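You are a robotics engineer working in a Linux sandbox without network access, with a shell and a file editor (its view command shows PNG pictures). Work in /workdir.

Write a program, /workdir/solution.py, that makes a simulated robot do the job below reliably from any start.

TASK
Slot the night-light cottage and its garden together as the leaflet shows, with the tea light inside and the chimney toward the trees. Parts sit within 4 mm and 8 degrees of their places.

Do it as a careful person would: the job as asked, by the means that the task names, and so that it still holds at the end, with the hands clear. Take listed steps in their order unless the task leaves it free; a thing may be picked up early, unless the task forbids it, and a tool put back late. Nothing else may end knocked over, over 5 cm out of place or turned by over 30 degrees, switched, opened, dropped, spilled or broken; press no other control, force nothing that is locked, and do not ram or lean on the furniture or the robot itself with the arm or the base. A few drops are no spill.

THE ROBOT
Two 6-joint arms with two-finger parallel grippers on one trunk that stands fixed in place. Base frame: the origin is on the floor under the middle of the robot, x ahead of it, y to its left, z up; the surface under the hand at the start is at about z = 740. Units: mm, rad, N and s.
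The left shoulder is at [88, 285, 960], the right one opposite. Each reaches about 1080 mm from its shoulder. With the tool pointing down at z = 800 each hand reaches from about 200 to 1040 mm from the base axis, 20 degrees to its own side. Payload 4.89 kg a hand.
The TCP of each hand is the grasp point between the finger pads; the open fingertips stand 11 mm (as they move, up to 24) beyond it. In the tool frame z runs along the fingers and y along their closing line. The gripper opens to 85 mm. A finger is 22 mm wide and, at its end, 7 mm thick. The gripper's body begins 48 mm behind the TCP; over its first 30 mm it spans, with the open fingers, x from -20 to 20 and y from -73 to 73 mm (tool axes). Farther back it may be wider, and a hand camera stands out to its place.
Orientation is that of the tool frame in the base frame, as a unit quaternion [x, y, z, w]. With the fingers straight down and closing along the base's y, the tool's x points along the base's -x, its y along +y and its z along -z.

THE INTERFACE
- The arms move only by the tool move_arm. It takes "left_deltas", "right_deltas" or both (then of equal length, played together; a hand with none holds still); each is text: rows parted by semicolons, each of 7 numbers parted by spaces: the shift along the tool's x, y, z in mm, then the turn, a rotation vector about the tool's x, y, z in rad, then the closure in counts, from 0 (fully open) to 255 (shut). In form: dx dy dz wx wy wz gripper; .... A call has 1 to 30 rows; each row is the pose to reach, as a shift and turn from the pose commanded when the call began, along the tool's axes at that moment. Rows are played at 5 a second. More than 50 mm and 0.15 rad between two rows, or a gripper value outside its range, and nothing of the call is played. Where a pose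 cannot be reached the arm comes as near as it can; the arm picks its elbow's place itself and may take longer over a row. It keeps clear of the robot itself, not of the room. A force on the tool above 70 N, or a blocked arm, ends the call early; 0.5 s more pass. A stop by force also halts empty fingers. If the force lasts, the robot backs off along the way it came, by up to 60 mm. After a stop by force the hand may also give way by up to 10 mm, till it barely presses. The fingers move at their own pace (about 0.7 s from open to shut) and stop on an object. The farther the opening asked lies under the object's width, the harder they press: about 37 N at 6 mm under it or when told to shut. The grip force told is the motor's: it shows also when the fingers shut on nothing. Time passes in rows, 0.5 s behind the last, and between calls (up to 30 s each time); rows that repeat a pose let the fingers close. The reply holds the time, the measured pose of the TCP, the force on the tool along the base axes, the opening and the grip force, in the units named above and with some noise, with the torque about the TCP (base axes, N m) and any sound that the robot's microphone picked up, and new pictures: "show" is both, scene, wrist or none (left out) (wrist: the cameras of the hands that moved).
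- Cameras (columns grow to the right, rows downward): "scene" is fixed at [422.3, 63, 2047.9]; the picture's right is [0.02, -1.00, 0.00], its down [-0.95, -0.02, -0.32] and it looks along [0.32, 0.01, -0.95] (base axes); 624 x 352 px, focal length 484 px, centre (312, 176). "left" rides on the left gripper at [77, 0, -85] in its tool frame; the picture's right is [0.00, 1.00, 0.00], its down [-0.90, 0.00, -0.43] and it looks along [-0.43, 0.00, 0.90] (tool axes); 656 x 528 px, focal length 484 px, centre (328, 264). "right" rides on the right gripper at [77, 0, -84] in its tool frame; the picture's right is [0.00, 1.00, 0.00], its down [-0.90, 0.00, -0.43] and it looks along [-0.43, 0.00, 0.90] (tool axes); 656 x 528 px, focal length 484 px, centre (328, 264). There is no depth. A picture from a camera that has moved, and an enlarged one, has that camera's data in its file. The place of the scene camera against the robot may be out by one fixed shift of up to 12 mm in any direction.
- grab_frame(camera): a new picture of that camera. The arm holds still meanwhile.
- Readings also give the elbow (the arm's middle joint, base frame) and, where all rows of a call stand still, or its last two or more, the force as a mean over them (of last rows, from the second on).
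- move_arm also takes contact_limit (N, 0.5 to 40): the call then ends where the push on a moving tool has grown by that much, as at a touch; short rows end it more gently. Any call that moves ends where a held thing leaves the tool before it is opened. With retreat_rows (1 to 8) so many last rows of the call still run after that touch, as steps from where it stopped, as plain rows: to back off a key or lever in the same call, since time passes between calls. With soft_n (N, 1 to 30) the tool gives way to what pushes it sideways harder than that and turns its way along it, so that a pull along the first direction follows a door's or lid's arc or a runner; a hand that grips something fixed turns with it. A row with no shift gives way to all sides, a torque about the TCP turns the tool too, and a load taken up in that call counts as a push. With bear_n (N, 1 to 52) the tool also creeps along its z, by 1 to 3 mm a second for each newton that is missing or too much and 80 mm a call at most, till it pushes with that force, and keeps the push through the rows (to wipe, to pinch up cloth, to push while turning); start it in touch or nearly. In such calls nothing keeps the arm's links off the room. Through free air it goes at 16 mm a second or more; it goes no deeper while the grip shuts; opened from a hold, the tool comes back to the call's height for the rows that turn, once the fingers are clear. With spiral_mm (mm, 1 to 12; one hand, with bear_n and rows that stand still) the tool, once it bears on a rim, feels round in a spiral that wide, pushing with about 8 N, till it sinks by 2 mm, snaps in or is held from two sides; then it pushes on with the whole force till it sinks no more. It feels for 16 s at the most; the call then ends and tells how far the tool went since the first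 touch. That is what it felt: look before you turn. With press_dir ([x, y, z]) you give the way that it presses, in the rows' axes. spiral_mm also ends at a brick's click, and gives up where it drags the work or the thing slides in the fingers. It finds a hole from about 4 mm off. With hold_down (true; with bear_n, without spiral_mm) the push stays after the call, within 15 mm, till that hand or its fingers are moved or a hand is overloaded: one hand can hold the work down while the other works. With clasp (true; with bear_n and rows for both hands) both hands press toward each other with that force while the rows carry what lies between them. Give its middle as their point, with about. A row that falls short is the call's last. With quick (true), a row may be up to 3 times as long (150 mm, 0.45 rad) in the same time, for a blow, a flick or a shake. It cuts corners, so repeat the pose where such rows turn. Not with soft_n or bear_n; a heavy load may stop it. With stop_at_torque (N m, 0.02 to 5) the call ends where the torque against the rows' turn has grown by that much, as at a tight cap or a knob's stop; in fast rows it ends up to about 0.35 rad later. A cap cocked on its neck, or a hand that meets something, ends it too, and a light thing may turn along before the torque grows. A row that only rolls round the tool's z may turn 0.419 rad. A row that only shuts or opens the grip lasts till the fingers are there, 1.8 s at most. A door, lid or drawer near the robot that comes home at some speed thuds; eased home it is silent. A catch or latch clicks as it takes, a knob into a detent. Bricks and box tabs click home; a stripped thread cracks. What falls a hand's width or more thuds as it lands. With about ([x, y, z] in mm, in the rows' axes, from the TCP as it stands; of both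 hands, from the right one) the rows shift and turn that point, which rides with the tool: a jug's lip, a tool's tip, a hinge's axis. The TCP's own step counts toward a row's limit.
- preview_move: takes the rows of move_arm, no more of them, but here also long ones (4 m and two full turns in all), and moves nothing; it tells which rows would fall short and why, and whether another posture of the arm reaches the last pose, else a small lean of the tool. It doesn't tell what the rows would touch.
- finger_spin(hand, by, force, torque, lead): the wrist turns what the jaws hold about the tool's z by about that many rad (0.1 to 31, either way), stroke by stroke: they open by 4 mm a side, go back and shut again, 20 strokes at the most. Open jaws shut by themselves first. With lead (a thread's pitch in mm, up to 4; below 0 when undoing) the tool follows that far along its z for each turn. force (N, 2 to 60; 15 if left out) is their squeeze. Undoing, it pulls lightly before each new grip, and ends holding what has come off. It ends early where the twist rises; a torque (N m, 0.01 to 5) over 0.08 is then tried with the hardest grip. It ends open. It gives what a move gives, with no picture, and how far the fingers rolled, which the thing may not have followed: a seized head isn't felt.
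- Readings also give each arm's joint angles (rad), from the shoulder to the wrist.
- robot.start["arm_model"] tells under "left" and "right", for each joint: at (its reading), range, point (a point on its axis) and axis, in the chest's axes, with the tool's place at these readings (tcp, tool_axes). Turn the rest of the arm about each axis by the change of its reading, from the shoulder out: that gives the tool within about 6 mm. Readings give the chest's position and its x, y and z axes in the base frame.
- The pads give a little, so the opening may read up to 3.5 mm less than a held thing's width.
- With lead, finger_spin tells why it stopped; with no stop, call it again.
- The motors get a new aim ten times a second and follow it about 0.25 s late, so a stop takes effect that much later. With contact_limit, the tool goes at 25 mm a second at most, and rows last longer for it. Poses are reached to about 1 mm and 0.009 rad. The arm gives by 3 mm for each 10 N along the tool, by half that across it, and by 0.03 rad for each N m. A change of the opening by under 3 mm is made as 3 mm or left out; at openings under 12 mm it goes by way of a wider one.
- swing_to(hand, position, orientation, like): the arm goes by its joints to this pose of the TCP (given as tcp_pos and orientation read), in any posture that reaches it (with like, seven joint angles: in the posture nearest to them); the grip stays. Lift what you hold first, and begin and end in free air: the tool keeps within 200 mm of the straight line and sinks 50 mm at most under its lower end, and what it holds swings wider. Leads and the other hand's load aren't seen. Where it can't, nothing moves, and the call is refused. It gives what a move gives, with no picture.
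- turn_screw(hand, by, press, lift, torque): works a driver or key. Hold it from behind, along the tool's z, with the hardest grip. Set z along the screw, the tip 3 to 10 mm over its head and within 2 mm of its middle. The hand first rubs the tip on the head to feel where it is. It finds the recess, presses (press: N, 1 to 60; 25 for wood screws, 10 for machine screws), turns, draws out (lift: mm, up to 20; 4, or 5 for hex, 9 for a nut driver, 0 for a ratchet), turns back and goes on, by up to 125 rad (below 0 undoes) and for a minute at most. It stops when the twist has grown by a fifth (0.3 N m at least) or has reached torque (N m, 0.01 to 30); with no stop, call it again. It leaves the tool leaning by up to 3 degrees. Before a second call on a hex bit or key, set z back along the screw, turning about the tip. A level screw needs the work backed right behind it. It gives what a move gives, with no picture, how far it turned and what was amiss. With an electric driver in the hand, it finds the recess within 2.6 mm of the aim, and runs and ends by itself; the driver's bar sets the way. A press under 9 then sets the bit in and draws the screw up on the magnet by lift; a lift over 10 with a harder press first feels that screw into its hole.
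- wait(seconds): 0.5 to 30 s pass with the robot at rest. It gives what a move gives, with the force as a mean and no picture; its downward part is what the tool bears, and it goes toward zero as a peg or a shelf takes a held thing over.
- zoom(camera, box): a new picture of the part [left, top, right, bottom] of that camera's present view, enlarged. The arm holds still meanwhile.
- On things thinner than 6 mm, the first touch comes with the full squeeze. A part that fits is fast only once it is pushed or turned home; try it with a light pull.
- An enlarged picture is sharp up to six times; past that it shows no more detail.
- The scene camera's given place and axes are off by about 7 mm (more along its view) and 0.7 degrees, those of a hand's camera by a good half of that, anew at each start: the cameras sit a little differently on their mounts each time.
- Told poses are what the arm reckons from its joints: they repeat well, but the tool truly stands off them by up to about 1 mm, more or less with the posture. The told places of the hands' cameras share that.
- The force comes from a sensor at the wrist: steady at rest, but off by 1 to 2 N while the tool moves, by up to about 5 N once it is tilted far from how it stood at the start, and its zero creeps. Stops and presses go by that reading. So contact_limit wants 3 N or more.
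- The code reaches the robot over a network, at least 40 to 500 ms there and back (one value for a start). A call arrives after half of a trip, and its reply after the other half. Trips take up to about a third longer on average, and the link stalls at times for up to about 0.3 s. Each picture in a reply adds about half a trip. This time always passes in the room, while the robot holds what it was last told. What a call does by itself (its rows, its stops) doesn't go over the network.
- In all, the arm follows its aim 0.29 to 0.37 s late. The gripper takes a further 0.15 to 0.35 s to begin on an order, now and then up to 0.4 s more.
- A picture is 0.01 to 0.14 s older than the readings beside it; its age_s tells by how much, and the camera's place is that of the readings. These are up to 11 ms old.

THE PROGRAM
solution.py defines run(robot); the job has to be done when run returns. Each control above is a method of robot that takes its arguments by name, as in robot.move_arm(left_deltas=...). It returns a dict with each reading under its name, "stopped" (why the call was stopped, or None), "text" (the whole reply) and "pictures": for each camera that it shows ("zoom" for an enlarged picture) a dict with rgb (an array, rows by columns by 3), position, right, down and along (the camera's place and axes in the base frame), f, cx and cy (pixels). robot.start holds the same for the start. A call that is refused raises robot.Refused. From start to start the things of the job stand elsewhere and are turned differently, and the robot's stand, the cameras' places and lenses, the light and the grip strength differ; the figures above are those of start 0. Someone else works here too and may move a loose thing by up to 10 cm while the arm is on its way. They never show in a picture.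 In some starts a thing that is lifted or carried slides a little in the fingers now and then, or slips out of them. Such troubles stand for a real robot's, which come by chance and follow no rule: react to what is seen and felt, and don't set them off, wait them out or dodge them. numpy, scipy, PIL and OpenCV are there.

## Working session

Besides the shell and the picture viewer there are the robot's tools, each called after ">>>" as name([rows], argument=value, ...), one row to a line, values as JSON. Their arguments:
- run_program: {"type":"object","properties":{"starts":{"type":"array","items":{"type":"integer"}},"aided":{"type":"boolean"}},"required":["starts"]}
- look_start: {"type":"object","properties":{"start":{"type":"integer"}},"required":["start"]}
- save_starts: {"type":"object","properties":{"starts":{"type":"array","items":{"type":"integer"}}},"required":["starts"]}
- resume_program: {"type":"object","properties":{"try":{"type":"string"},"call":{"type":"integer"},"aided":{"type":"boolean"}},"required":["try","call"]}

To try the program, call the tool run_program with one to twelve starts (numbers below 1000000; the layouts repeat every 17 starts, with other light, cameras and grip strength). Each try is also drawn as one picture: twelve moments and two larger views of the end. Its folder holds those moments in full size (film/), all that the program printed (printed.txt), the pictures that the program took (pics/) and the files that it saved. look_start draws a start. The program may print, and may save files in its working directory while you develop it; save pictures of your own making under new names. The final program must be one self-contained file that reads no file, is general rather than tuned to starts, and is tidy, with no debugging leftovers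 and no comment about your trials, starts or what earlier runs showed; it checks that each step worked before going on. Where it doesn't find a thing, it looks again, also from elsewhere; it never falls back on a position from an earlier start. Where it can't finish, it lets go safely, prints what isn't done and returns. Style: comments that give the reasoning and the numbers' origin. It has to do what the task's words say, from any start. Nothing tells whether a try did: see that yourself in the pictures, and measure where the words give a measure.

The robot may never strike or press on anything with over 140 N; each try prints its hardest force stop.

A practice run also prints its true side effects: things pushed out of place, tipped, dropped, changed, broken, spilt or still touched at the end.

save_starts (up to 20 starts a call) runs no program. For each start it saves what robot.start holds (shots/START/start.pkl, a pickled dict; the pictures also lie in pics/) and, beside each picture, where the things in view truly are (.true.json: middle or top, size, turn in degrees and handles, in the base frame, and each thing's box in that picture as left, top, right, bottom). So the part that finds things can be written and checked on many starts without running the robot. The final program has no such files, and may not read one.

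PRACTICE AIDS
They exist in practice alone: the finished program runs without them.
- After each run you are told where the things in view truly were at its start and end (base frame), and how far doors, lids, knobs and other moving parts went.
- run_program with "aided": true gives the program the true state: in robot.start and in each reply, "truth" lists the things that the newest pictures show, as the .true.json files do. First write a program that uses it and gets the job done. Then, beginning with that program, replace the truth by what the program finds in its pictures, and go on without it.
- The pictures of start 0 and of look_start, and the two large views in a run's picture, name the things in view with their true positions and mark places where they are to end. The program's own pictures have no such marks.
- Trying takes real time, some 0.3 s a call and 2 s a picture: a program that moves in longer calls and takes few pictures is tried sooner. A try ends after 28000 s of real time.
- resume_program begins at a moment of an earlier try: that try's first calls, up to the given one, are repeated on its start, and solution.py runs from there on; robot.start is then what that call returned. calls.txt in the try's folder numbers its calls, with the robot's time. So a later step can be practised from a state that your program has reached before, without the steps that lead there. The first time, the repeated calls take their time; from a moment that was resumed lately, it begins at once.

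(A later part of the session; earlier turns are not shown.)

>>> run_program(starts=[113,114,115,116,117,122,112,139])

```text
start 113: the program ran to its end; ended at 1274 s after 529 calls; force stops 0; side effects: none; picture: runs/022_start113/film.png
truly, at the start (base frame, mm): cottage garden base middle [822.0, 10.0, 748.0], turned 46.0 degrees; battery tea light middle [712.0, -2.0, 773.0], turned 82.0 degrees; cottage door wall middle [823.0, 293.0, 778.0], turned -102.0 degrees; cottage window wall middle [863.0, 285.0, 778.0], turned -102.0 degrees; pink cottage gable middle [902.0, 277.0, 786.0], turned -102.0 degrees; pink cottage gable middle [941.0, 269.0, 786.0], turned -102.0 degrees; red cottage roof middle [696.0, 267.0, 771.0], turned 166.0 degrees; grey chimney middle [857.0, -127.0, 762.0], turned 8.0 degrees; green tree stem middle [982.0, -228.0, 781.0], turned -96.0 degrees; green tree crown middle [974.0, -311.0, 789.0], turned -96.0 degrees; teal tree stem middle [934.0, -307.0, 772.0], turned -96.0 degrees; teal tree crown middle [942.0, -224.0, 779.0], turned -96.0 degrees; white picket fence middle [863.0, -213.0, 762.0], turned -96.0 degrees; white picket fence middle [854.0, -303.0, 762.0], turned -96.0 degrees; white picket fence middle [898.0, -262.0, 762.0], turned -96.0 degrees; red toadstool middle [751.0, -415.0, 757.0], turned 119.0 degrees
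truly, at the end (base frame, mm): cottage garden base middle [785.0, 11.0, 748.0], turned 42.0 degrees; cottage door wall middle [753.0, -20.0, 779.0], turned -138.0 degrees; cottage window wall middle [716.0, 21.0, 779.0], turned -138.0 degrees; pink cottage gable middle [702.0, -29.0, 797.0], turned 132.0 degrees; pink cottage gable middle [767.0, 29.0, 797.0], turned 132.0 degrees; red cottage roof middle [735.0, 1.0, 831.0], turned 42.0 degrees; grey chimney middle [755.0, 18.0, 861.0], turned 42.0 degrees; green tree stem middle [815.0, 89.0, 782.0], turned -139.0 degrees; green tree crown middle [815.0, 89.0, 801.0], turned 132.0 degrees; teal tree stem middle [855.0, 47.0, 773.0], turned -137.0 degrees; teal tree crown middle [855.0, 47.0, 791.0], turned 133.0 degrees; white picket fence middle [825.0, -39.0, 763.0], turned -138.0 degrees; white picket fence middle [764.0, -93.0, 763.0], turned -138.0 degrees; white picket fence middle [885.0, 14.0, 763.0], turned -138.0 degrees; red toadstool middle [733.0, -84.0, 762.0], turned 61.0 degrees; red toadstool middle [827.0, 3.0, 762.0], turned -12.0 degrees
Done: all parts were seen in their places.

start 114: the program ran to its end; ended at 1364 s after 565 calls; force stops 0; side effects: none; picture: runs/022_start114/film.png
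truly, at the start (base frame, mm): cottage garden base middle [874.0, 106.0, 748.0], turned -71.0 degrees; battery tea light middle [778.0, 161.0, 773.0], turned 60.0 degrees; cottage door wall middle [857.0, 358.0, 778.0], turned -84.0 degrees; cottage window wall middle [897.0, 362.0, 778.0], turned -84.0 degrees; pink cottage gable middle [937.0, 366.0, 786.0], turned -84.0 degrees; pink cottage gable middle [977.0, 369.0, 786.0], turned -84.0 degrees; red cottage roof middle [718.0, 408.0, 771.0], turned 153.0 degrees; grey chimney middle [670.0, 6.0, 762.0], turned 84.0 degrees; green tree stem middle [981.0, -131.0, 781.0], turned -94.0 degrees; green tree crown middle [976.0, -215.0, 789.0], turned -94.0 degrees; teal tree stem middle [936.0, -213.0, 772.0], turned -94.0 degrees; teal tree crown middle [941.0, -129.0, 779.0], turned -94.0 degrees; white picket fence middle [861.0, -121.0, 762.0], turned -94.0 degrees; white picket fence middle [856.0, -211.0, 762.0], turned -94.0 degrees; white picket fence middle [898.0, -168.0, 762.0], turned -94.0 degrees; red toadstool middle [837.0, -309.0, 757.0], turned -52.0 degrees
truly, at the end (base frame, mm): cottage garden base middle [756.0, 105.0, 748.0], turned -56.0 degrees; battery tea light middle [752.0, 156.0, 768.0], turned 74.0 degrees; cottage door wall middle [729.0, 141.0, 779.0], turned -55.0 degrees; cottage window wall middle [775.0, 173.0, 779.0], turned -55.0 degrees; pink cottage gable middle [726.0, 193.0, 797.0], turned 35.0 degrees; pink cottage gable middle [777.0, 121.0, 797.0], turned -145.0 degrees; red cottage roof middle [751.0, 157.0, 831.0], turned -55.0 degrees; grey chimney middle [766.0, 136.0, 861.0], turned 125.0 degrees; green tree stem middle [829.0, 65.0, 782.0], turned 124.0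 degrees; green tree crown middle [829.0, 65.0, 801.0], turned -146.0 degrees; teal tree stem middle [782.0, 31.0, 773.0], turned -55.0 degrees; teal tree crown middle [782.0, 31.0, 791.0], turned -145.0 degrees; white picket fence middle [701.0, 72.0, 763.0], turned 125.0 degrees; white picket fence middle [654.0, 140.0, 763.0], turned 124.0 degrees; white picket fence middle [745.0, 6.0, 763.0], turned 124.0 degrees; red toadstool middle [742.0, 64.0, 762.0], turned 31.0 degrees
roof: the roof slipped out of the fingers
roof: the roof slipped out of the fingers
roof: the roof is no longer where it was
Done: all parts were seen in their places.

start 115: the program ran to its end; ended at 1397 s after 596 calls; force stops 0; side effects: none; picture: runs/022_start115/film.png
truly, at the start (base frame, mm): cottage garden base middle [760.0, 78.0, 748.0], turned -82.0 degrees; battery tea light middle [792.0, -105.0, 772.0], turned -51.0 degrees; cottage door wall middle [862.0, 330.0, 778.0], turned -104.0 degrees; cottage window wall middle [901.0, 321.0, 778.0], turned -104.0 degrees; pink cottage gable middle [940.0, 311.0, 786.0], turned -104.0 degrees; pink cottage gable middle [979.0, 301.0, 786.0], turned -104.0 degrees; red cottage roof middle [725.0, 321.0, 771.0], turned 5.0 degrees; grey chimney middle [816.0, -292.0, 762.0], turned 61.0 degrees; green tree stem middle [943.0, -141.0, 781.0], turned -88.0 degrees; green tree crown middle [946.0, -225.0, 789.0], turned -88.0 degrees; teal tree stem middle [906.0, -226.0, 772.0], turned -88.0 degrees; teal tree crown middle [903.0, -142.0, 779.0], turned -88.0 degrees; white picket fence middle [823.0, -141.0, 762.0], turned -88.0 degrees; white picket fence middle [826.0, -231.0, 762.0], turned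 -88.0 degrees; white picket fence middle [865.0, -185.0, 762.0], turned -88.0 degrees; red toadstool middle [931.0, -16.0, 757.0], turned -77.0 degrees
truly, at the end (base frame, mm): cottage garden base middle [760.0, 78.0, 748.0], turned -82.0 degrees; cottage door wall middle [752.0, 122.0, 779.0], turned 98.0 degrees; cottage window wall middle [807.0, 131.0, 779.0], turned 98.0 degrees; pink cottage gable middle [773.0, 170.0, 797.0], turned -172.0 degrees; pink cottage gable middle [786.0, 83.0, 797.0], turned -171.0 degrees; red cottage roof middle [780.0, 126.0, 831.0], turned -82.0 degrees; grey chimney middle [784.0, 100.0, 861.0], turned 98.0 degrees; green tree stem middle [809.0, 10.0, 782.0], turned -82.0 degrees; green tree crown middle [808.0, 10.0, 801.0], turned -172.0 degrees; teal tree stem middle [751.0, 0.0, 773.0], turned -82.0 degrees; teal tree crown middle [751.0, 0.0, 791.0], turned -172.0 degrees; white picket fence middle [685.0, 154.0, 763.0], turned -82.0 degrees; white picket fence middle [696.0, 73.0, 763.0], turned -82.0 degrees; white picket fence middle [708.0, -6.0, 763.0], turned -81.0 degrees; red toadstool middle [731.0, 48.0, 762.0], turned -88.0 degrees; red toadstool middle [710.0, 174.0, 762.0], turned 67.0 degrees
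tea light: the tea light could not be made out in the fingers
tea light: the tea light could not be made out in the fingers
tea light: the tea light could not be made out in the fingers
tea light: the tea light slipped out of the fingers
Done: all parts were seen in their places.

start 116: the program ran to its end; ended at 1766 s after 619 calls; force stops 0; side effects: none; picture: runs/022_start116/film.png
truly, at the start (base frame, mm): cottage garden base middle [842.0, 24.0, 748.0], turned -101.0 degrees; battery tea light middle [888.0, 66.0, 773.0], turned -52.0 degrees; cottage door wall middle [839.0, 251.0, 778.0], turned -87.0 degrees; cottage window wall middle [879.0, 253.0, 778.0], turned -87.0 degrees; pink cottage gable middle [919.0, 255.0, 786.0], turned -87.0 degrees; pink cottage gable middle [959.0, 257.0, 786.0], turned -87.0 degrees; red cottage roof middle [703.0, 335.0, 771.0], turned 57.0 degrees; grey chimney middle [983.0, -89.0, 762.0], turned -5.0 degrees; green tree stem middle [948.0, -209.0, 781.0], turned -76.0 degrees; green tree crown middle [969.0, -291.0, 789.0], turned -76.0 degrees; teal tree stem middle [930.0, -300.0, 772.0], turned -76.0 degrees; teal tree crown middle [909.0, -219.0, 779.0], turned -76.0 degrees; white picket fence middle [831.0, -236.0, 762.0], turned -76.0 degrees; white picket fence middle [853.0, -323.0, 762.0], turned -76.0 degrees; white picket fence middle [881.0, -269.0, 762.0], turned -76.0 degrees; red toadstool middle [706.0, 5.0, 757.0], turned 49.0 degrees
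truly, at the end (base frame, mm): cottage garden base middle [812.0, 5.0, 748.0], turned -96.0 degrees; battery tea light middle [843.0, 47.0, 768.0], turned -57.0 degrees; cottage door wall middle [815.0, 50.0, 779.0], turned -96.0 degrees; pink cottage gable middle [847.0, 91.0, 797.0], turned -6.0 degrees; pink cottage gable middle [838.0, 3.0, 797.0], turned -6.0 degrees; red cottage roof middle [842.0, 47.0, 831.0], turned -96.0 degrees; grey chimney middle [839.0, 21.0, 861.0], turned 84.0 degrees; green tree stem middle [842.0, -72.0, 782.0], turned 84.0 degrees; green tree crown middle [842.0, -72.0, 801.0], turned -6.0 degrees; teal tree stem middle [784.0, -69.0, 773.0], turned 84.0 degrees; teal tree crown middle [784.0, -69.0, 791.0], turned -5.0 degrees; white picket fence middle [758.0, 97.0, 763.0], turned 84.0 degrees; white picket fence middle [749.0, 16.0, 763.0], turned 84.0 degrees; white picket fence middle [741.0, -64.0, 763.0], turned 84.0 degrees; red toadstool middle [776.0, -17.0, 762.0], turned 62.0 degrees; red toadstool middle [787.0, 111.0, 762.0], turned 5.0 degrees
tea light: it can not be fitted in as it is held
roof: the roof slipped out of the fingers
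fence 3: the fence slipped out of the fingers
fence 3: the fence could not be made out in the fingers
fence 3: the fence could not be made out in the fingers
fence 3: the fence could not be made out in the fingers
Done: all parts were seen in their places.

start 117: the program ran to its end; ended at 2015 s after 738 calls; force stops 0; side effects: none; picture: runs/022_start117/film.png
truly, at the start (base frame, mm): cottage garden base middle [878.0, 9.0, 748.0], turned 78.0 degrees; battery tea light middle [670.0, -188.0, 763.0], turned 15.0 degrees; cottage door wall middle [825.0, 264.0, 778.0], turned -72.0 degrees; cottage window wall middle [863.0, 276.0, 778.0], turned -72.0 degrees; pink cottage gable middle [901.0, 288.0, 786.0], turned -72.0 degrees; pink cottage gable middle [939.0, 300.0, 786.0], turned -72.0 degrees; red cottage roof middle [691.0, 173.0, 771.0], turned -97.0 degrees; grey chimney middle [663.0, 29.0, 762.0], turned -175.0 degrees; green tree stem middle [954.0, -189.0, 781.0], turned -92.0 degrees; green tree crown middle [951.0, -273.0, 789.0], turned -92.0 degrees; teal tree stem middle [911.0, -271.0, 772.0], turned -92.0 degrees; teal tree crown middle [914.0, -188.0, 779.0], turned -92.0 degrees; white picket fence middle [834.0, -182.0, 762.0], turned -92.0 degrees; white picket fence middle [831.0, -272.0, 762.0], turned -92.0 degrees; white picket fence middle [872.0, -228.0, 762.0], turned -92.0 degrees; red toadstool middle [702.0, 25.0, 757.0], turned 176.0 degrees
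truly, at the end (base frame, mm): cottage garden base middle [779.0, 1.0, 748.0], turned 80.0 degrees; cottage door wall middle [773.0, -44.0, 779.0], turned -100.0 degrees; cottage window wall middle [718.0, -34.0, 779.0], turned -100.0 degrees; pink cottage gable middle [738.0, -83.0, 797.0], turned -10.0 degrees; pink cottage gable middle [753.0, 4.0, 797.0], turned -10.0 degrees; red cottage roof middle [746.0, -39.0, 831.0], turned 80.0 degrees; grey chimney middle [750.0, -13.0, 861.0], turned 80.0 degrees; green tree stem middle [754.0, 80.0, 782.0], turned -100.0 degrees; green tree crown middle [754.0, 80.0, 801.0], turned 170.0 degrees; teal tree stem middle [811.0, 73.0, 773.0], turned -100.0 degrees; teal tree crown middle [811.0, 73.0, 791.0], turned 170.0 degrees; white picket fence middle [841.0, -14.0, 763.0], turned -100.0 degrees; white picket fence middle [827.0, -95.0, 763.0], turned -99.0 degrees; white picket fence middle [854.0, 65.0, 763.0], turned -100.0 degrees; red toadstool middle [816.0, 21.0, 762.0], turned 60.0 degrees; red toadstool middle [797.0, -106.0, 762.0], turned 138.0 degrees
inner gable: the gable slipped out of the fingers
inner gable: the gable slipped out of the fingers
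roof: the roof slipped out of the fingers
fence 1: the fence slipped out of the fingers
fence 1: the fence slipped out of the fingers
Done: all parts were seen in their places.

start 122: the program ran to its end; ended at 1357 s after 531 calls; force stops 0; side effects: none; picture: runs/022_start122/film.png
truly, at the start (base frame, mm): cottage garden base middle [894.0, -37.0, 748.0], turned -101.0 degrees; battery tea light middle [647.0, -331.0, 757.0], turned 90.0 degrees; cottage door wall middle [856.0, 227.0, 778.0], turned -85.0 degrees; cottage window wall middle [896.0, 231.0, 778.0], turned -85.0 degrees; pink cottage gable middle [936.0, 235.0, 786.0], turned -85.0 degrees; pink cottage gable middle [975.0, 238.0, 786.0], turned -85.0 degrees; red cottage roof middle [694.0, 157.0, 771.0], turned 51.0 degrees; grey chimney middle [1026.0, -240.0, 749.0], turned -69.0 degrees; green tree stem middle [962.0, -243.0, 781.0], turned -90.0 degrees; green tree crown middle [963.0, -327.0, 789.0], turned -90.0 degrees; teal tree stem middle [923.0, -328.0, 772.0], turned -90.0 degrees; teal tree crown middle [922.0, -244.0, 779.0], turned -90.0 degrees; white picket fence middle [842.0, -241.0, 762.0], turned -90.0 degrees; white picket fence middle [843.0, -331.0, 762.0], turned -90.0 degrees; white picket fence middle [883.0, -286.0, 762.0], turned -90.0 degrees; red toadstool middle [713.0, -21.0, 757.0], turned 15.0 degrees
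truly, at the end (base frame, mm): cottage garden base middle [816.0, -26.0, 748.0], turned -101.0 degrees; cottage door wall middle [823.0, 18.0, 779.0], turned -101.0 degrees; cottage window wall middle [878.0, 8.0, 779.0], turned -101.0 degrees; pink cottage gable middle [859.0, 56.0, 797.0], turned -11.0 degrees; pink cottage gable middle [842.0, -30.0, 797.0], turned -11.0 degrees; red cottage roof middle [851.0, 13.0, 831.0], turned -101.0 degrees; grey chimney middle [846.0, -13.0, 861.0], turned -101.0 degrees; green tree stem middle [840.0, -107.0, 782.0], turned 79.0 degrees; green tree crown middle [840.0, -107.0, 801.0], turned 169.0 degrees; teal tree stem middle [782.0, -97.0, 773.0], turned -100.0 degrees; teal tree crown middle [783.0, -97.0, 791.0], turned 170.0 degrees; white picket fence middle [770.0, 71.0, 763.0], turned -101.0 degrees; white picket fence middle [754.0, -10.0, 763.0], turned 79.0 degrees; white picket fence middle [739.0, -88.0, 763.0], turned -101.0 degrees; red toadstool middle [801.0, 81.0, 762.0], turned 24.0 degrees; red toadstool middle [778.0, -46.0, 762.0], turned 121.0 degrees
Done: all parts were seen in their places.

start 112: the program ran to its end; ended at 1312 s after 553 calls; force stops 0; side effects: none; picture: runs/022_start112/film.png
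truly, at the start (base frame, mm): cottage garden base middle [765.0, -100.0, 748.0], turned 168.0 degrees; battery tea light middle [663.0, -16.0, 773.0], turned -161.0 degrees; cottage door wall middle [856.0, 148.0, 778.0], turned -89.0 degrees; cottage window wall middle [896.0, 149.0, 778.0], turned -89.0 degrees; pink cottage gable middle [936.0, 150.0, 786.0], turned -89.0 degrees; pink cottage gable middle [976.0, 151.0, 786.0], turned -89.0 degrees; red cottage roof middle [731.0, 264.0, 771.0], turned -170.0 degrees; grey chimney middle [899.0, -170.0, 750.0], turned -138.0 degrees; green tree stem middle [954.0, -268.0, 781.0], turned -87.0 degrees; green tree crown middle [959.0, -352.0, 789.0], turned -87.0 degrees; teal tree stem middle [919.0, -354.0, 772.0], turned -87.0 degrees; teal tree crown middle [914.0, -270.0, 779.0], turned -87.0 degrees; white picket fence middle [834.0, -271.0, 762.0], turned -87.0 degrees; white picket fence middle [839.0, -361.0, 762.0], turned -87.0 degrees; white picket fence middle [877.0, -314.0, 762.0], turned -87.0 degrees; red toadstool middle [1049.0, -347.0, 757.0], turned -20.0 degrees
truly, at the end (base frame, mm): cottage garden base middle [765.0, -100.0, 748.0], turned 168.0 degrees; battery tea light middle [804.0, -135.0, 768.0], turned -162.0 degrees; cottage door wall middle [810.0, -107.0, 779.0], turned -13.0 degrees; cottage window wall middle [798.0, -162.0, 779.0], turned -13.0 degrees; pink cottage gable middle [847.0, -145.0, 797.0], turned -103.0 degrees; pink cottage gable middle [761.0, -125.0, 797.0], turned -103.0 degrees; red cottage roof middle [803.0, -135.0, 831.0], turned 167.0 degrees; grey chimney middle [778.0, -129.0, 861.0], turned 168.0 degrees; green tree stem middle [685.0, -121.0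, 782.0], turned -11.0 degrees; green tree crown middle [686.0, -121.0, 801.0], turned 79.0 degrees; teal tree stem middle [696.0, -64.0, 773.0], turned -12.0 degrees; teal tree crown middle [696.0, -64.0, 791.0], turned 78.0 degrees; white picket fence middle [863.0, -56.0, 763.0], turned -12.0 degrees; white picket fence middle [783.0, -38.0, 763.0], turned -12.0 degrees; white picket fence middle [705.0, -21.0, 763.0], turned -12.0 degrees; red toadstool middle [747.0, -61.0, 762.0], turned -141.0 degrees
fence 3: the fence slipped out of the fingers
Done: all parts were seen in their places.

start 139: the program ran to its end; ended at 1473 s after 586 calls; force stops 0; side effects: none; picture: runs/022_start139/film.png
truly, at the start (base frame, mm): cottage garden base middle [894.0, -37.0, 748.0], turned -101.0 degrees; battery tea light middle [647.0, -331.0, 757.0], turned 90.0 degrees; cottage door wall middle [856.0, 227.0, 778.0], turned -85.0 degrees; cottage window wall middle [896.0, 231.0, 778.0], turned -85.0 degrees; pink cottage gable middle [936.0, 235.0, 786.0], turned -85.0 degrees; pink cottage gable middle [975.0, 238.0, 786.0], turned -85.0 degrees; red cottage roof middle [694.0, 157.0, 771.0], turned 51.0 degrees; grey chimney middle [1026.0, -240.0, 749.0], turned -69.0 degrees; green tree stem middle [962.0, -243.0, 781.0], turned -90.0 degrees; green tree crown middle [963.0, -327.0, 789.0], turned -90.0 degrees; teal tree stem middle [923.0, -328.0, 772.0], turned -90.0 degrees; teal tree crown middle [922.0, -244.0, 779.0], turned -90.0 degrees; white picket fence middle [842.0, -241.0, 762.0], turned -90.0 degrees; white picket fence middle [843.0, -331.0, 762.0], turned -90.0 degrees; white picket fence middle [883.0,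 -286.0, 762.0], turned -90.0 degrees; red toadstool middle [713.0, -21.0, 757.0], turned 15.0 degrees
truly, at the end (base frame, mm): cottage garden base middle [783.0, 36.0, 748.0], turned -111.0 degrees; cottage door wall middle [798.0, 79.0, 779.0], turned -112.0 degrees; cottage window wall middle [850.0, 58.0, 779.0], turned -112.0 degrees; pink cottage gable middle [840.0, 109.0, 798.0], turned 158.0 degrees; pink cottage gable middle [807.0, 28.0, 798.0], turned 158.0 degrees; red cottage roof middle [824.0, 69.0, 831.0], turned -112.0 degrees; grey chimney middle [815.0, 46.0, 862.0], turned -112.0 degrees; green tree stem middle [791.0, -47.0, 782.0], turned -111.0 degrees; green tree crown middle [791.0, -47.0, 801.0], turned -22.0 degrees; teal tree stem middle [737.0, -27.0, 773.0], turned 68.0 degrees; teal tree crown middle [737.0, -27.0, 791.0], turned 158.0 degrees; white picket fence middle [725.0, 63.0, 763.0], turned -112.0 degrees; white picket fence middle [755.0, 139.0, 763.0], turned 69.0 degrees; white picket fence middle [696.0, -11.0, 763.0], turned -112.0 degrees; red toadstool middle [742.0, 24.0, 762.0], turned 111.0 degrees; red toadstool middle [787.0, 144.0, 762.0], turned 114.0 degrees
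Done: all parts were seen in their places.
```

```bash
cd /workdir; grep "STOP" runs/022_*/log.txt | cut -c1-160; for d in runs/022_*; do echo -n "${d:14}: $(grep -c SET_DOWN $d/log.txt) $(grep -c HAND_OVER $d/log.txt) $(grep -c DRAG $d/log.txt) $(grep -c spiral $d/log.txt); "; done; echo; sed -n '/===== tea light/,/===== door/p' runs/022_start115/log.txt | cut -c1-150; echo; sed -n '/===== fence 3/,/INSPECT/p' runs/022_start116/log.txt | cut -c1-150; ls runs/022_start11[56]/trouble*
```

```text
112: 1 1 2 1; 113: 0 0 2 0; 114: 0 0 2 0; 115: 1 2 1 1; 116: 2 0 2 1; 117: 3 1 3 1; 122: 1 1 1 0; 139: 1 1 3 1; 
  83 #34 ===== tea light
 128 #39 take tea light resting [ 792.1 -106.4  757. ] tilt 180 right cost 22 tool tilt 45 w 38
 151 #46  closed 36.5 off [ 0.2 -0.2 -0.4] [-1.5, -1.4, -0.8]
 152 #47 HAND_OVER right
 169 #52  gauge 0.27/333 slid [ 1.5 -0.7 -2.3 -1.3  0.2  0.4]
 173 #55  gauge 0.26/334 slid [-0.4  1.5 -1.4  1.8 -0.6 -0.6]
 183 #59  closed 37.1 off [0.3 0.6 0.2] [-1.8, 1.1, 1.0]
 208 #69  gauge 0.74/317 slid [-0.3 -0.7 -3.  -0.8  1.8  0.6]
 211 #72  gauge 0.29/275 0.92/2413 slid [-1.6 -0.2  2.4 -0.2  1.5  1.2]
 215 #75  gauge 0.32/270 0.93/2364 slid [ 0.1  0.  -0.2 -0.1 -0.2 -0.1]
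 222 #79   touch [ 1.5  3.9  4.6  0.5 -0.3 -0.5] [4.7, -0.3, 25.9]  depth 6.0
 239 #80   spiral [-3.4  5.2  1.7 -0.  -0.2 -1. ] [0.6, -1.8, 7.7]  depth 6.0
 239 #82 TROUBLE in gauge the tea light could not be made out in the fingers 0.22/244 0.91/1698 | None [36.8, 85.1]
 243 #85 TROUBLE in gauge the tea light could not be made out in the fingers 0.21/256 0.91/2080 | None [36.8, 85.1]
 248 #89 TROUBLE in gauge the tea light could not be made out in the fingers 0.21/256 | None [36.8, 85.1]
 253 #93 TROUBLE in gauge the tea light could not be made out in the fingers 0.20/245 | None [36.8, 85.1]
 253 #93 SET_DOWN left
 257 #94 TROUBLE in play the tea light slipped out of the fingers 0.20/245 | stopped in row 6 (left hand): the held thing left the tool; the commanded
 257 #94 HUNT tea light
 284 #103  find tea light True resting [-14.4  -4.4 -58.5] tilt 90
 312 #111  seat tea light False [ -4.  -12.5  18.9 -82.   38.1  -5.4] 0.70/363
 312 #111 take tea light resting [782.3 122.8 768.8] tilt 90 right cost 13 tool tilt 6 w 38
 337 #118  closed 37.1 off [ 0.4 -0.5 -0.2] [-1.5, -0.7, 0.4]
 339 #119 HAND_OVER right
 355 #124  gauge 0.73/325 slid [-2.  -0.3  1.5  1.  -0.7  0.6]
 357 #127  gauge 0.73/332 slid [ 1.4 -0.3 -0.3  0.2 -1.7 -1.9]
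 365 #131  closed 37.1 off [0.3 0.1 0.3] [-0.8, 0.2, 1.0]
 389 #141  gauge 0.84/306 slid [-0.4  0.1 -2.5  1.1  3.5 -0.3]
 393 #144  gauge 0.29/270 0.92/2439 slid [-0.9 -0.9  2.5  0.6 -2.   2. ]
 397 #147  gauge 0.74/289 0.92/2344 slid [-0.1 -0.3 -0.2 -1.7  1.   3. ]
 400 #150  gauge 0.32/252 0.91/2377 slid [ 0.3  0.3 -0.3  0.4  0.2  0.9]
 407 #154   touch [ 0.1  0.4  0.4 -0.1 -0.1  0.1] [-0.6, 0.1, 1.1] the force on the tool changed by as much as w depth 6.0
 411 #158  seat tea light True [ 0.9  0.4  0.4  0.8 -1.1  0.1] 0.93/2748
 411 #158 ===== door wall

1434 #514 ===== fence 3
1450 #518 take fence slotted [ 871.  -297.9  762.6] tilt 0 right cost 38 tool tilt 15 w 5.0
1467 #524  closed 4.7 off [-0.1 -0.7 -0.3] [-0.2, 0.6, 1.3]
1471 #526 TROUBLE in play the fence slipped out of the fingers 0.97/138 | stopped in row 5 (right hand): the held thing left the tool; the commanded p
1471 #526 HUNT fence
1496 #534  find fence True leaning [  -0.9   -1.5 -118.7] tilt 0
1508 #538  moved fence [ 3.1 -0.2  1.1 -0.2 -0.3 -0.4]
1508 #538 take fence leaning [ 871.5 -302.4  762.4] tilt 0 right cost 38 tool tilt 15 w 5.0
1526 #544  closed 4.7 off [0.2 0.5 0.2] [0.2, 0.5, 1.1]
1542 #550  gauge 0.24/575 slid [-4.3 -0.7 -3.6 -0.1  0.6 -0.1]
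1550 #553 TROUBLE in gauge the fence could not be made out in the fingers 0.31/542 0.94/1451 | None [85.3, 4.7]
1558 #557  gauge 0.28/569 slid [-0.4 -0.4 -0.3  0.   0.2 -0. ]
1566 #560 TROUBLE in gauge the fence could not be made out in the fingers 0.27/500 0.94/1469 | None [85.3, 4.7]
1574 #564  gauge 0.26/564 slid [-1.1  0.1 -0.2 -0.1  3.   0.1]
1581 #567 TROUBLE in gauge the fence could not be made out in the fingers 0.26/495 0.93/1458 | None [85.3, 4.7]
1581 #567 SET_DOWN right
1625 #578  moved wall rack [ 2.3 -0.1 -0.  -0.   0.  -0.2]
1625 #578  find fence True resting [-10.2  -1.6   2.7] tilt 0
1625 #578 take fence resting [ 941.4 -132.7  758.3] tilt 0 right cost 34 tool tilt 14 w 5.0
1651 #585  closed 5.0 off [-0.7 -0.1 -0.1] [-0.1, -0.4, 1.7]
1664 #590  gauge 0.93/480 slid [ 0.7 -1.1 -0.7 -0.3  0.  -0.1]
1669 #593  gauge 0.95/439 0.96/1363 slid [-0.9 -0.1  1.1  0.1 -0.1 -0.3]
1677 #597   touch [-0.   0.4  8.2  0.1  0.1 -0.2] [0.2, 0.1, 1.2]  the force on the tool changed by as much as  depth 10.5
1695 #598   spiral [-0.5  0.3 -1.   0.1  0.  -0.8] [0.3, -3.7, 10.4]  depth 10.5
1695 #600  gauge 0.92/364 0.97/1025 slid [ 0.2 -0.   1.1 -0.6 -0.4  0.2]
1702 #604  seat fence 3 True [-0.2  0.4 -0.1  0.5 -0.2 -0.6] 0.97/1373
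1702 #604 INSPECT
runs/022_start115/trouble_0082.pkl
runs/022_start115/trouble_0085.pkl
runs/022_start115/trouble_0089.pkl
runs/022_start115/trouble_0093.pkl
runs/022_start115/trouble_0094.pkl
runs/022_start116/trouble_0070.pkl
runs/022_start116/trouble_0221.pkl
runs/022_start116/trouble_0526.pkl
runs/022_start116/trouble_0553.pkl
runs/022_start116/trouble_0560.pkl
runs/022_start116/trouble_0567.pkl
```

```bash
cd /workdir && ls dev dev/src runs | head -120 && wc -l dev/src/*.py && cat dev/build.sh
```

```text
dev:
a.png
b.png
build.sh
c.png
cal0.pkl
cal1.pkl
colours.npy
dv.py
e1.py
e2.py
ed.py
fix5.pkl
found_17.pkl
found_18.pkl
found_19.pkl
found_21.pkl
found_22.pkl
found_23.pkl
found_24.pkl
found_25.pkl
found_52.pkl
found_53.pkl
found_54.pkl
found_55.pkl
found_57.pkl
found_58.pkl
found_59.pkl
found_60.pkl
found_61.pkl
found_63.pkl
found_66.pkl
found_67.pkl
found_t3.pkl
lib0.py
m0.png
m1.png
m2.png
mk
mm.py
mock.py
mont.py
o1.txt
o2.txt
p_door.png
p_fence.png
p_gable.png
p_gcrown.png
p_roof.png
p_tcrown.png
p_toad.png
p_tstem.png
reach.py
rect.py
rs.py
src
src_016
src_018
src_021
t1.py
t10.py
t11.py
t12.py
t13.py
t14.py
t15.py
t16.py
t17.py
t2.py
t3.py
t4.py
t5.py
t6.py
t7.py
t8.py
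t9.py
t_blk.py
t_l.py
t_l2.py
t_w.py
t_w2.py
t_w3.py
world1.pkl
x_collect.py
x_drop.py
x_log.py
x_prev.py
x_wall.py

dev/src:
a_head.py
b_shapes.py
c_vision.py
d_search.py
e_scene.py
f_arms.py
g_grips.py
h_mover.py
i_hands.py
j_job.py

runs:
002_start1
003_start0
004_start0
005_start5
006_start5
007_start5
008_start5
009_start5
011_start3
011_start8
012_start3
013_start17
013_start18
013_start19
013_start21
013_start22
013_start23
013_start24
    89 dev/src/a_head.py
   361 dev/src/b_shapes.py
   269 dev/src/c_vision.py
   135 dev/src/d_search.py
   156 dev/src/e_scene.py
   213 dev/src/f_arms.py
   219 dev/src/g_grips.py
   271 dev/src/h_mover.py
   249 dev/src/i_hands.py
   284 dev/src/j_job.py
  2246 total
#!/bin/bash
# build.sh [extra files...] : joins dev/src into solution.py
cd /workdir; cat dev/src/*.py "$@" > solution.py; python3 -m py_compile solution.py && wc -l solution.py
```

```bash
cd /workdir && cat dev/src/i_hands.py
```

```text
# ---------------------------------------------------------------- handling things

TOUCH = 5.0          # newtons that count as a touch; the force reads 1 to 2 N off while the tool moves
# How far (mm) and by how many degrees a held part is supposed to have slid, when it isn't seen where it was gripped.
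SLIDES = ((0, 0), (6, 0), (0, 12), (0, -12), (12, 0), (6, 14), (6, -14), (0, 27), (0, -27), (6, 42), (6, -42))


class Hands(Mover):
    """Grips, measures, passes on, sets down and draws near."""

    def __init__(self, robot):
        super().__init__(robot)
        self.slid = collections.defaultdict(float)       # how far the robot has slid each thing
        self.front = None                                # the least x at which the table is known to be there

    def planner(self, part):
        return Planner(self.arms, self.scene.known(), part)

    def back_off(self, hand):
        self.follow(hand, [self.aims[hand] @ shift(z=-APPROACH)], pace=12)

    def close_on(self, hand, part, grip):
        """Runs the open fingers in from their waiting place and grips."""
        T = part.T @ grip.G
        self.steer(hand, T @ shift(z=6 - APPROACH))
        self.steer(hand, T, contact_limit=TOUCH)
        if gap(self.tool(hand), T)[0] < 3:
            self.open_to(hand, max(grip.width - 8, 0))       # 6 mm under the width gives the full squeeze
            if self.holds(hand, grip.width):
                self.loads[hand], part.state, part.on = (part, grip), 'held', None
                return
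            self.open_to(hand, max(grip.opening, self.opening(hand) + 6))
        self.back_off(hand)
        raise Trouble('the fingers did not get hold of the %s' % part.kind)

    def release(self, hand, state):
        part, grip = self.loads.pop(hand)
        part.state = state
        self.open_to(hand, grip.opening)
        self.back_off(hand)

    def take(self, part, plan, views):
        """Picks a part up as planned, after a last look from just over it. Returns the hand."""
        (_, hand, grip, part.T), scene = plan[:4], self.scene
        planned = part.T
        if self.apart(hand, planned @ grip.G, True) < 3 * APART:
            self.park(OTHER[hand])
        self.open_to(hand, grip.opening)
        self.travel(hand, planned @ grip.G @ shift(z=-APPROACH))
        close = self.view(hand)
        close.slack = 0                  # this camera rides with the fingers, so its picture sets the aim
        there = scene.confirm(part, [close] + views) and gap(planned, part.T)[0] < 5
        if not there or fit([close], scene.known(), [part], [], (1.5,))[0][0] < 0.35:
            raise Trouble('the %s is no longer where it was' % part.kind)
        self.close_on(hand, part, grip)
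        self.follow(hand, [moved(self.aims[hand], LIFT * Z)], pace=6)
        return hand

    def gauge(self, hand, views, against=()):
        """Measures how the load lies in the fingers, and the base and the parts in 'against' with it.

        The first view sets the frame. Whatever its camera is off by then moves load and base alike.
        """
        (part, grip), scene, tool = self.loads[hand], self.scene, self.tool(hand)
        pads, before, best = tool @ shift(z=fingertip(grip.width) - 6), scene.poses(), (-np.inf, 0, None)
        views[0].slack, wobble = 0, 1.5 if part.kind in TOPS else 4
        for sunk, turned in SLIDES:
            scene.restore(before)
            part.T = moved(pads @ turn(Y, turned) @ inv(pads) @ tool @ inv(grip.G), -sunk * Z)
            # Flat pads leave a part free to slide between them and to turn about their closing line, and little else.
            freedoms = [Freedom([(part, pads)], (4, 1.5, 4), (wobble, 6, wobble))] + [scene.freedom(thing) for thing in against]
            share, length = fit(views, scene.known(), [part, *against], freedoms, (4, 2, 1, 0.7))[0]
            best = max(best, ((2 * share - 1) * length, share, scene.poses()), key=lambda result: result[0])
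            if share > 0.72:
                break
        scene.restore(best[2] if best[1] >= SURE else before)
        if best[1] < SURE:
            raise Trouble('the %s could not be made out in the fingers' % part.kind)
        self.loads[hand] = part, Grip(inv(part.T) @ tool, grip.width)

    def hand_over(self, hand, plan):
        """Passes the load to the other hand in the air."""
        (part, grip), other, (_, _, put, G, meeting) = self.loads[hand], OTHER[hand], plan
        second = Grip(G, put[2].width)
        self.park(other)
        self.open_to(other, second.opening)
        self.travel(hand, meeting @ grip.G)
        self.travel(other, meeting @ G @ shift(z=-80))
        for back in (APPROACH + 10, APPROACH):
            self.gauge(hand, [self.view(other), self.view(hand)])
            if min(Room([self.hand_cloud(hand)], -1e4).gripper(part.T @ G, second.opening)) < 1:
                raise Trouble('the %s has slid, and the other hand has no room' % part.kind)
            self.steer(other, part.T @ G @ shift(z=-back))
        self.close_on(other, part, second)
        self.release(hand, 'held')
        self.back_off(hand)
        self.park(hand)

    def table_poses(self, part, R, avoid=()):
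        """Poses on free spots of the table, near the robot's middle if can be, with the part turned as R but for its heading."""
        fixtures = np.vstack([thing.cloud for thing in self.scene.known() if thing.kind in BOARDS])
        # Only between the things that were found on it is the table known to be there.
        low, high = fixtures.min(0), fixtures.max(0)
        nearest = self.front + max(25, 0.7 * part.shape.radius)
        spots = np.array(list(itertools.product(np.arange(nearest, high[0], 20), np.arange(low[1] - 60, high[1] + 60, 20))))
        free = cKDTree(np.vstack(self.scene.clouds(part) + list(avoid))[:, :2]).query(spots)[0] - part.shape.radius
        worth = np.minimum(free, 45) - 0.08 * norm(spots - (720, 0), axis=1)
        turned = pose(R=R) @ pose(-part.shape.middle)
        height = TABLE - apply(turned, part.shape.corners)[:, 2].min()
        return [shift(*spots[k], height) @ turn(Z, heading) @ turned
                for k in np.argsort(-worth)[:120:8] if free[k] > 12 for heading in range(0, 360, 45)]

    def set_down(self, hand, avoid=(), wishes=()):
        """Stands the load at one of the wished poses, best first; or on any free spot; or lays it there as it is held."""
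        part, grip = self.loads[hand]
        planner = self.planner(part)
        for poses in (wishes[:len(wishes) // 3], wishes, *(self.table_poses(part, R, avoid) for R in (np.eye(3), part.T[:3, :3]))):
            plan = poses and planner.ranked(planner.options([hand], [grip], poses, 0.5, LIFT))
            if plan:
                T = plan[0][3] @ grip.G
                self.travel(hand, moved(T, LIFT * Z))
                self.follow(hand, [moved(T, -3 * Z)], pace=3, contact_limit=3.5)
                return self.release(hand, 'resting')
        raise Trouble('there is no spot to set the %s down' % part.kind)

    def set_aside(self, part, avoid=()):
        """Moves a part to a free spot of the table; False if it can't be gripped."""
        views, planner = self.review(part), self.planner(part)
        takes = planner.takes(self.free_hands(part.middle))
        plan = planner.ranked(takes, planner.stands(self.table_poses(part, np.eye(3), avoid))) or planner.ranked(takes)
        if plan:
            self.set_down(self.take(part, plan[0], views), avoid)
        return bool(plan)

    def in_the_way(self, board, by, margin=9):
        """The things that a board would come within the margin (mm) of, and nearer than it is, if it slid so."""
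        steps, blockers = np.linspace(0, 1, 12)[:, None, None] * (by @ board.T[:3, :3])[:2], []
        for thing in self.scene.known(board):
            if thing.on is not board and thing.state in ('resting', 'leaning'):
                gaps = np.min(np.max(np.abs(apply(inv(board.T), thing.cloud[::3])[:, :2] - steps) - board.shape.high[:2], axis=2), axis=1)
                blockers += [thing] * bool(gaps.min() < min(margin, gaps[0] - 0.5))
        return blockers

    def draw_near(self, board, goals):
        """Slides a board so that the hands reach the goals (hand, point) on it. False if that isn't worth while."""
        def shortfall(by):
            return sum(max(0, 15 - self.arms[hand].stretch(point + by, -Z)) for hand, point in goals)
        # The base is the work itself; any other board has to stay within 5 cm of where it stood.
        span, step = (160, 10) if board is self.scene.base else (45, 5)
        shifts = [np.array([x, y, 0.0]) for x in range(-span, 1, step) for y in range(-span, span + 1, step)]
        slid = 0 if board is self.scene.base else self.slid[board]
        shifts = [by for by in shifts if norm(by + slid) <= span - 2 and board.cloud[:, 0].min() + by[0] > self.front]
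        best = shortfall(0) - 12, None, []
        for cost, by in sorted(((shortfall(by) + 0.2 * norm(by), by) for by in shifts), key=lambda entry: entry[0]):
            blockers = self.in_the_way(board, by) if cost < best[0] else None
            if blockers is not None and not any(thing.kind in FIXTURES for thing in blockers):
                best = min(best, (cost + 40 * len(blockers), by, blockers), key=lambda entry: entry[0])
        _, by, blockers = best
        if by is None or not all(self.set_aside(thing, [board.cloud + by / 2, board.cloud + by]) for thing in blockers):
            return False
        self.review(board)
        # Under 30 N the pads grip a board far better than the table does, so it follows them.
        return not self.in_the_way(board, by, 4) and self.drag(board, [by], 30)

    def ways_out(self, part):
        """The straight shifts that a part has room for: those after which it could be gripped, best first, and the others."""
        scene, planner, cloud = self.scene, self.planner(part), part.cloud[::2]
        others = np.vstack(scene.clouds(part))
        tree = cKDTree(others[others[:, 2] > cloud[:, 2].min() + 2.5])   # what it lies on is not in its way

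        def rubbing(by):
            return np.sum(tree.query(cloud + by, distance_upper_bound=3)[0] < 3)
        # On a board the way is kept short, in case the board comes along.
        shifts, good, farthest = [], [], 150 if part.on is None and part.state == 'resting' else 42
        for azimuth in range(0, 360, 15):
            for by in np.outer(range(3, farthest + 1, 3), bearing(azimuth, 0)):
                if rubbing(by) > 1.2 * rubbing(0) + 2 or by[0] < 0 and cloud[:, 0].min() + by[0] < self.front + 10:
                    break
                shifts += [by] * (round(norm(by)) in (15, 27, 42, 60, 81, 111, 150))
        for by in sorted(shifts, key=norm):
            T = scene.laid_flat(part, moved(part.T, by))[0]
            plan = len(good) < 20 and not scene.sunk(part, T) and planner.ranked(planner.takes(T=T))
            if plan:
                good.append((plan[0][0] + 0.15 * norm(by), by + 4 * unit(by)))       # the part trails the fingers by about 4 mm
        return [by for _, by in sorted(good, key=lambda entry: entry[0])], sorted(shifts, key=lambda by: -norm(by) * self.rng.random())

    def presses(self, thing):
        """The hands and poses in which the shut fingertips can press on a thing: upright and near its middle first."""
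        points, faces = thing.shape.skin
        bare = cKDTree(thing.shape.edges[0]).query(points)[0] > (12 if thing.kind in BOARDS else 0)
        spots = apply(thing.T, points[bare & (thing.shape.normals[faces] @ thing.T[2, :3] > 0.6)])
        spots = spots[np.unique(np.round(spots[:, :2] / 8), axis=0, return_index=True)[1]]
        leans = [(0, Y)] + list(itertools.product((20, -20, 40, -40, 58, -58), (X, Y)))
        room, own = Room(self.scene.clouds(thing)), Room([thing.cloud])
        tips = [(x, y, fingertip(0)) for x in (-9, 9) for y in (-6.5, 6.5)]
        for spot, (lean, axis) in sorted(itertools.product(spots, leans), key=lambda e: norm(e[0] - thing.middle) + abs(e[1][0])):
            for hand, heading in itertools.product(self.free_hands(spot), range(0, 360, 45)):
                T, arm = turn(Z, heading) @ turn(X, 180) @ turn(axis, lean), self.arms[hand]
                corners = apply(T, tips)
                T = moved(T, spot - corners[corners[:, 2] < corners[:, 2].min() + 0.5].mean(0))
                stages = [T @ shift(z=-back) for back in (0, APPROACH / 2, APPROACH)]
                if (abs(arm.roll(T)) < 120 and all(self.has_room(hand, stage, room) for stage in stages)
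                        and own.gripper(T, 0, 5)[1] > 3 and own.gripper(stages[1], 0, 5)[0] > 3):
                    yield hand, T

    def has_room(self, hand, T, room):
        """Whether the shut gripper can be at T."""
        arm, other = self.arms[hand], OTHER[hand]
        return (arm.spare(T) > 3 and np.all(np.greater(room.gripper(T, 0, 8), (2.5, 6))) and arm.overhang(T) == 0
                and between_arms(self.arms, {hand: T, other: self.arms[other].rest}) > APART)

    def drag(self, thing, shifts, force):
        """Slides a thing by the first of the shifts that there is room for, with the shut fingers pressed on its top."""
        scene, before = self.scene, self.scene.poses()
        riders = [other for other in scene.known() if other.on is thing]
        room, presses = Room(scene.clouds(thing, *riders)), list(itertools.islice(self.presses(thing), 120))
        for by, (hand, T) in itertools.product(shifts[:20], presses):
            if all(self.has_room(hand, moved(T, by * share), room) for share in np.linspace(1, 0.1, 7)):
                break
        else:
            return False
        self.open_to(hand, 0)
        self.travel(hand, T @ shift(z=-APPROACH))
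        if not scene.confirm(thing, [self.view(hand)]) or gap(before[thing], thing.T)[0] > 4:
            raise Trouble('the %s is no longer where it was' % thing.kind)
        self.follow(hand, [moved(T, 6 * Z)], [moved(T, -4 * Z)], pace=5, contact_limit=TOUCH)
        pressed = self.aims[hand]
        self.play(hand, [moved(pressed, by * share) for share in np.clip(np.linspace(-0.25, 1.08, 30), 0, 1)],
                  bear_n=force, press_dir=list(-Z @ pressed[:3, :3]))
        went = (self.tool(hand) - pressed)[:3, 3] * (1, 1, 0)
        for other in [thing] + riders:
            other.T = moved(other.T, went)
        self.back_off(hand)
        try:
            self.review(thing)
        finally:
            for other in scene.known():
                self.slid[other] += (other.T - before[other])[:3, 3] * (1, 1, 0)
        return True

    def put_back_boards(self):
        """Slides back any rack that has come near the 5 cm by which it may be out of place."""
        for board in self.scene.known(self.scene.base):
            if board.kind in BOARDS and norm(self.slid[board]) > 45:
                self.review(board)
                backs = [-share * self.slid[board] for share in (0.8, 0.5, 0.25)]
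                self.drag(board, [by for by in backs if not self.in_the_way(board, by, 4)], 30)
```

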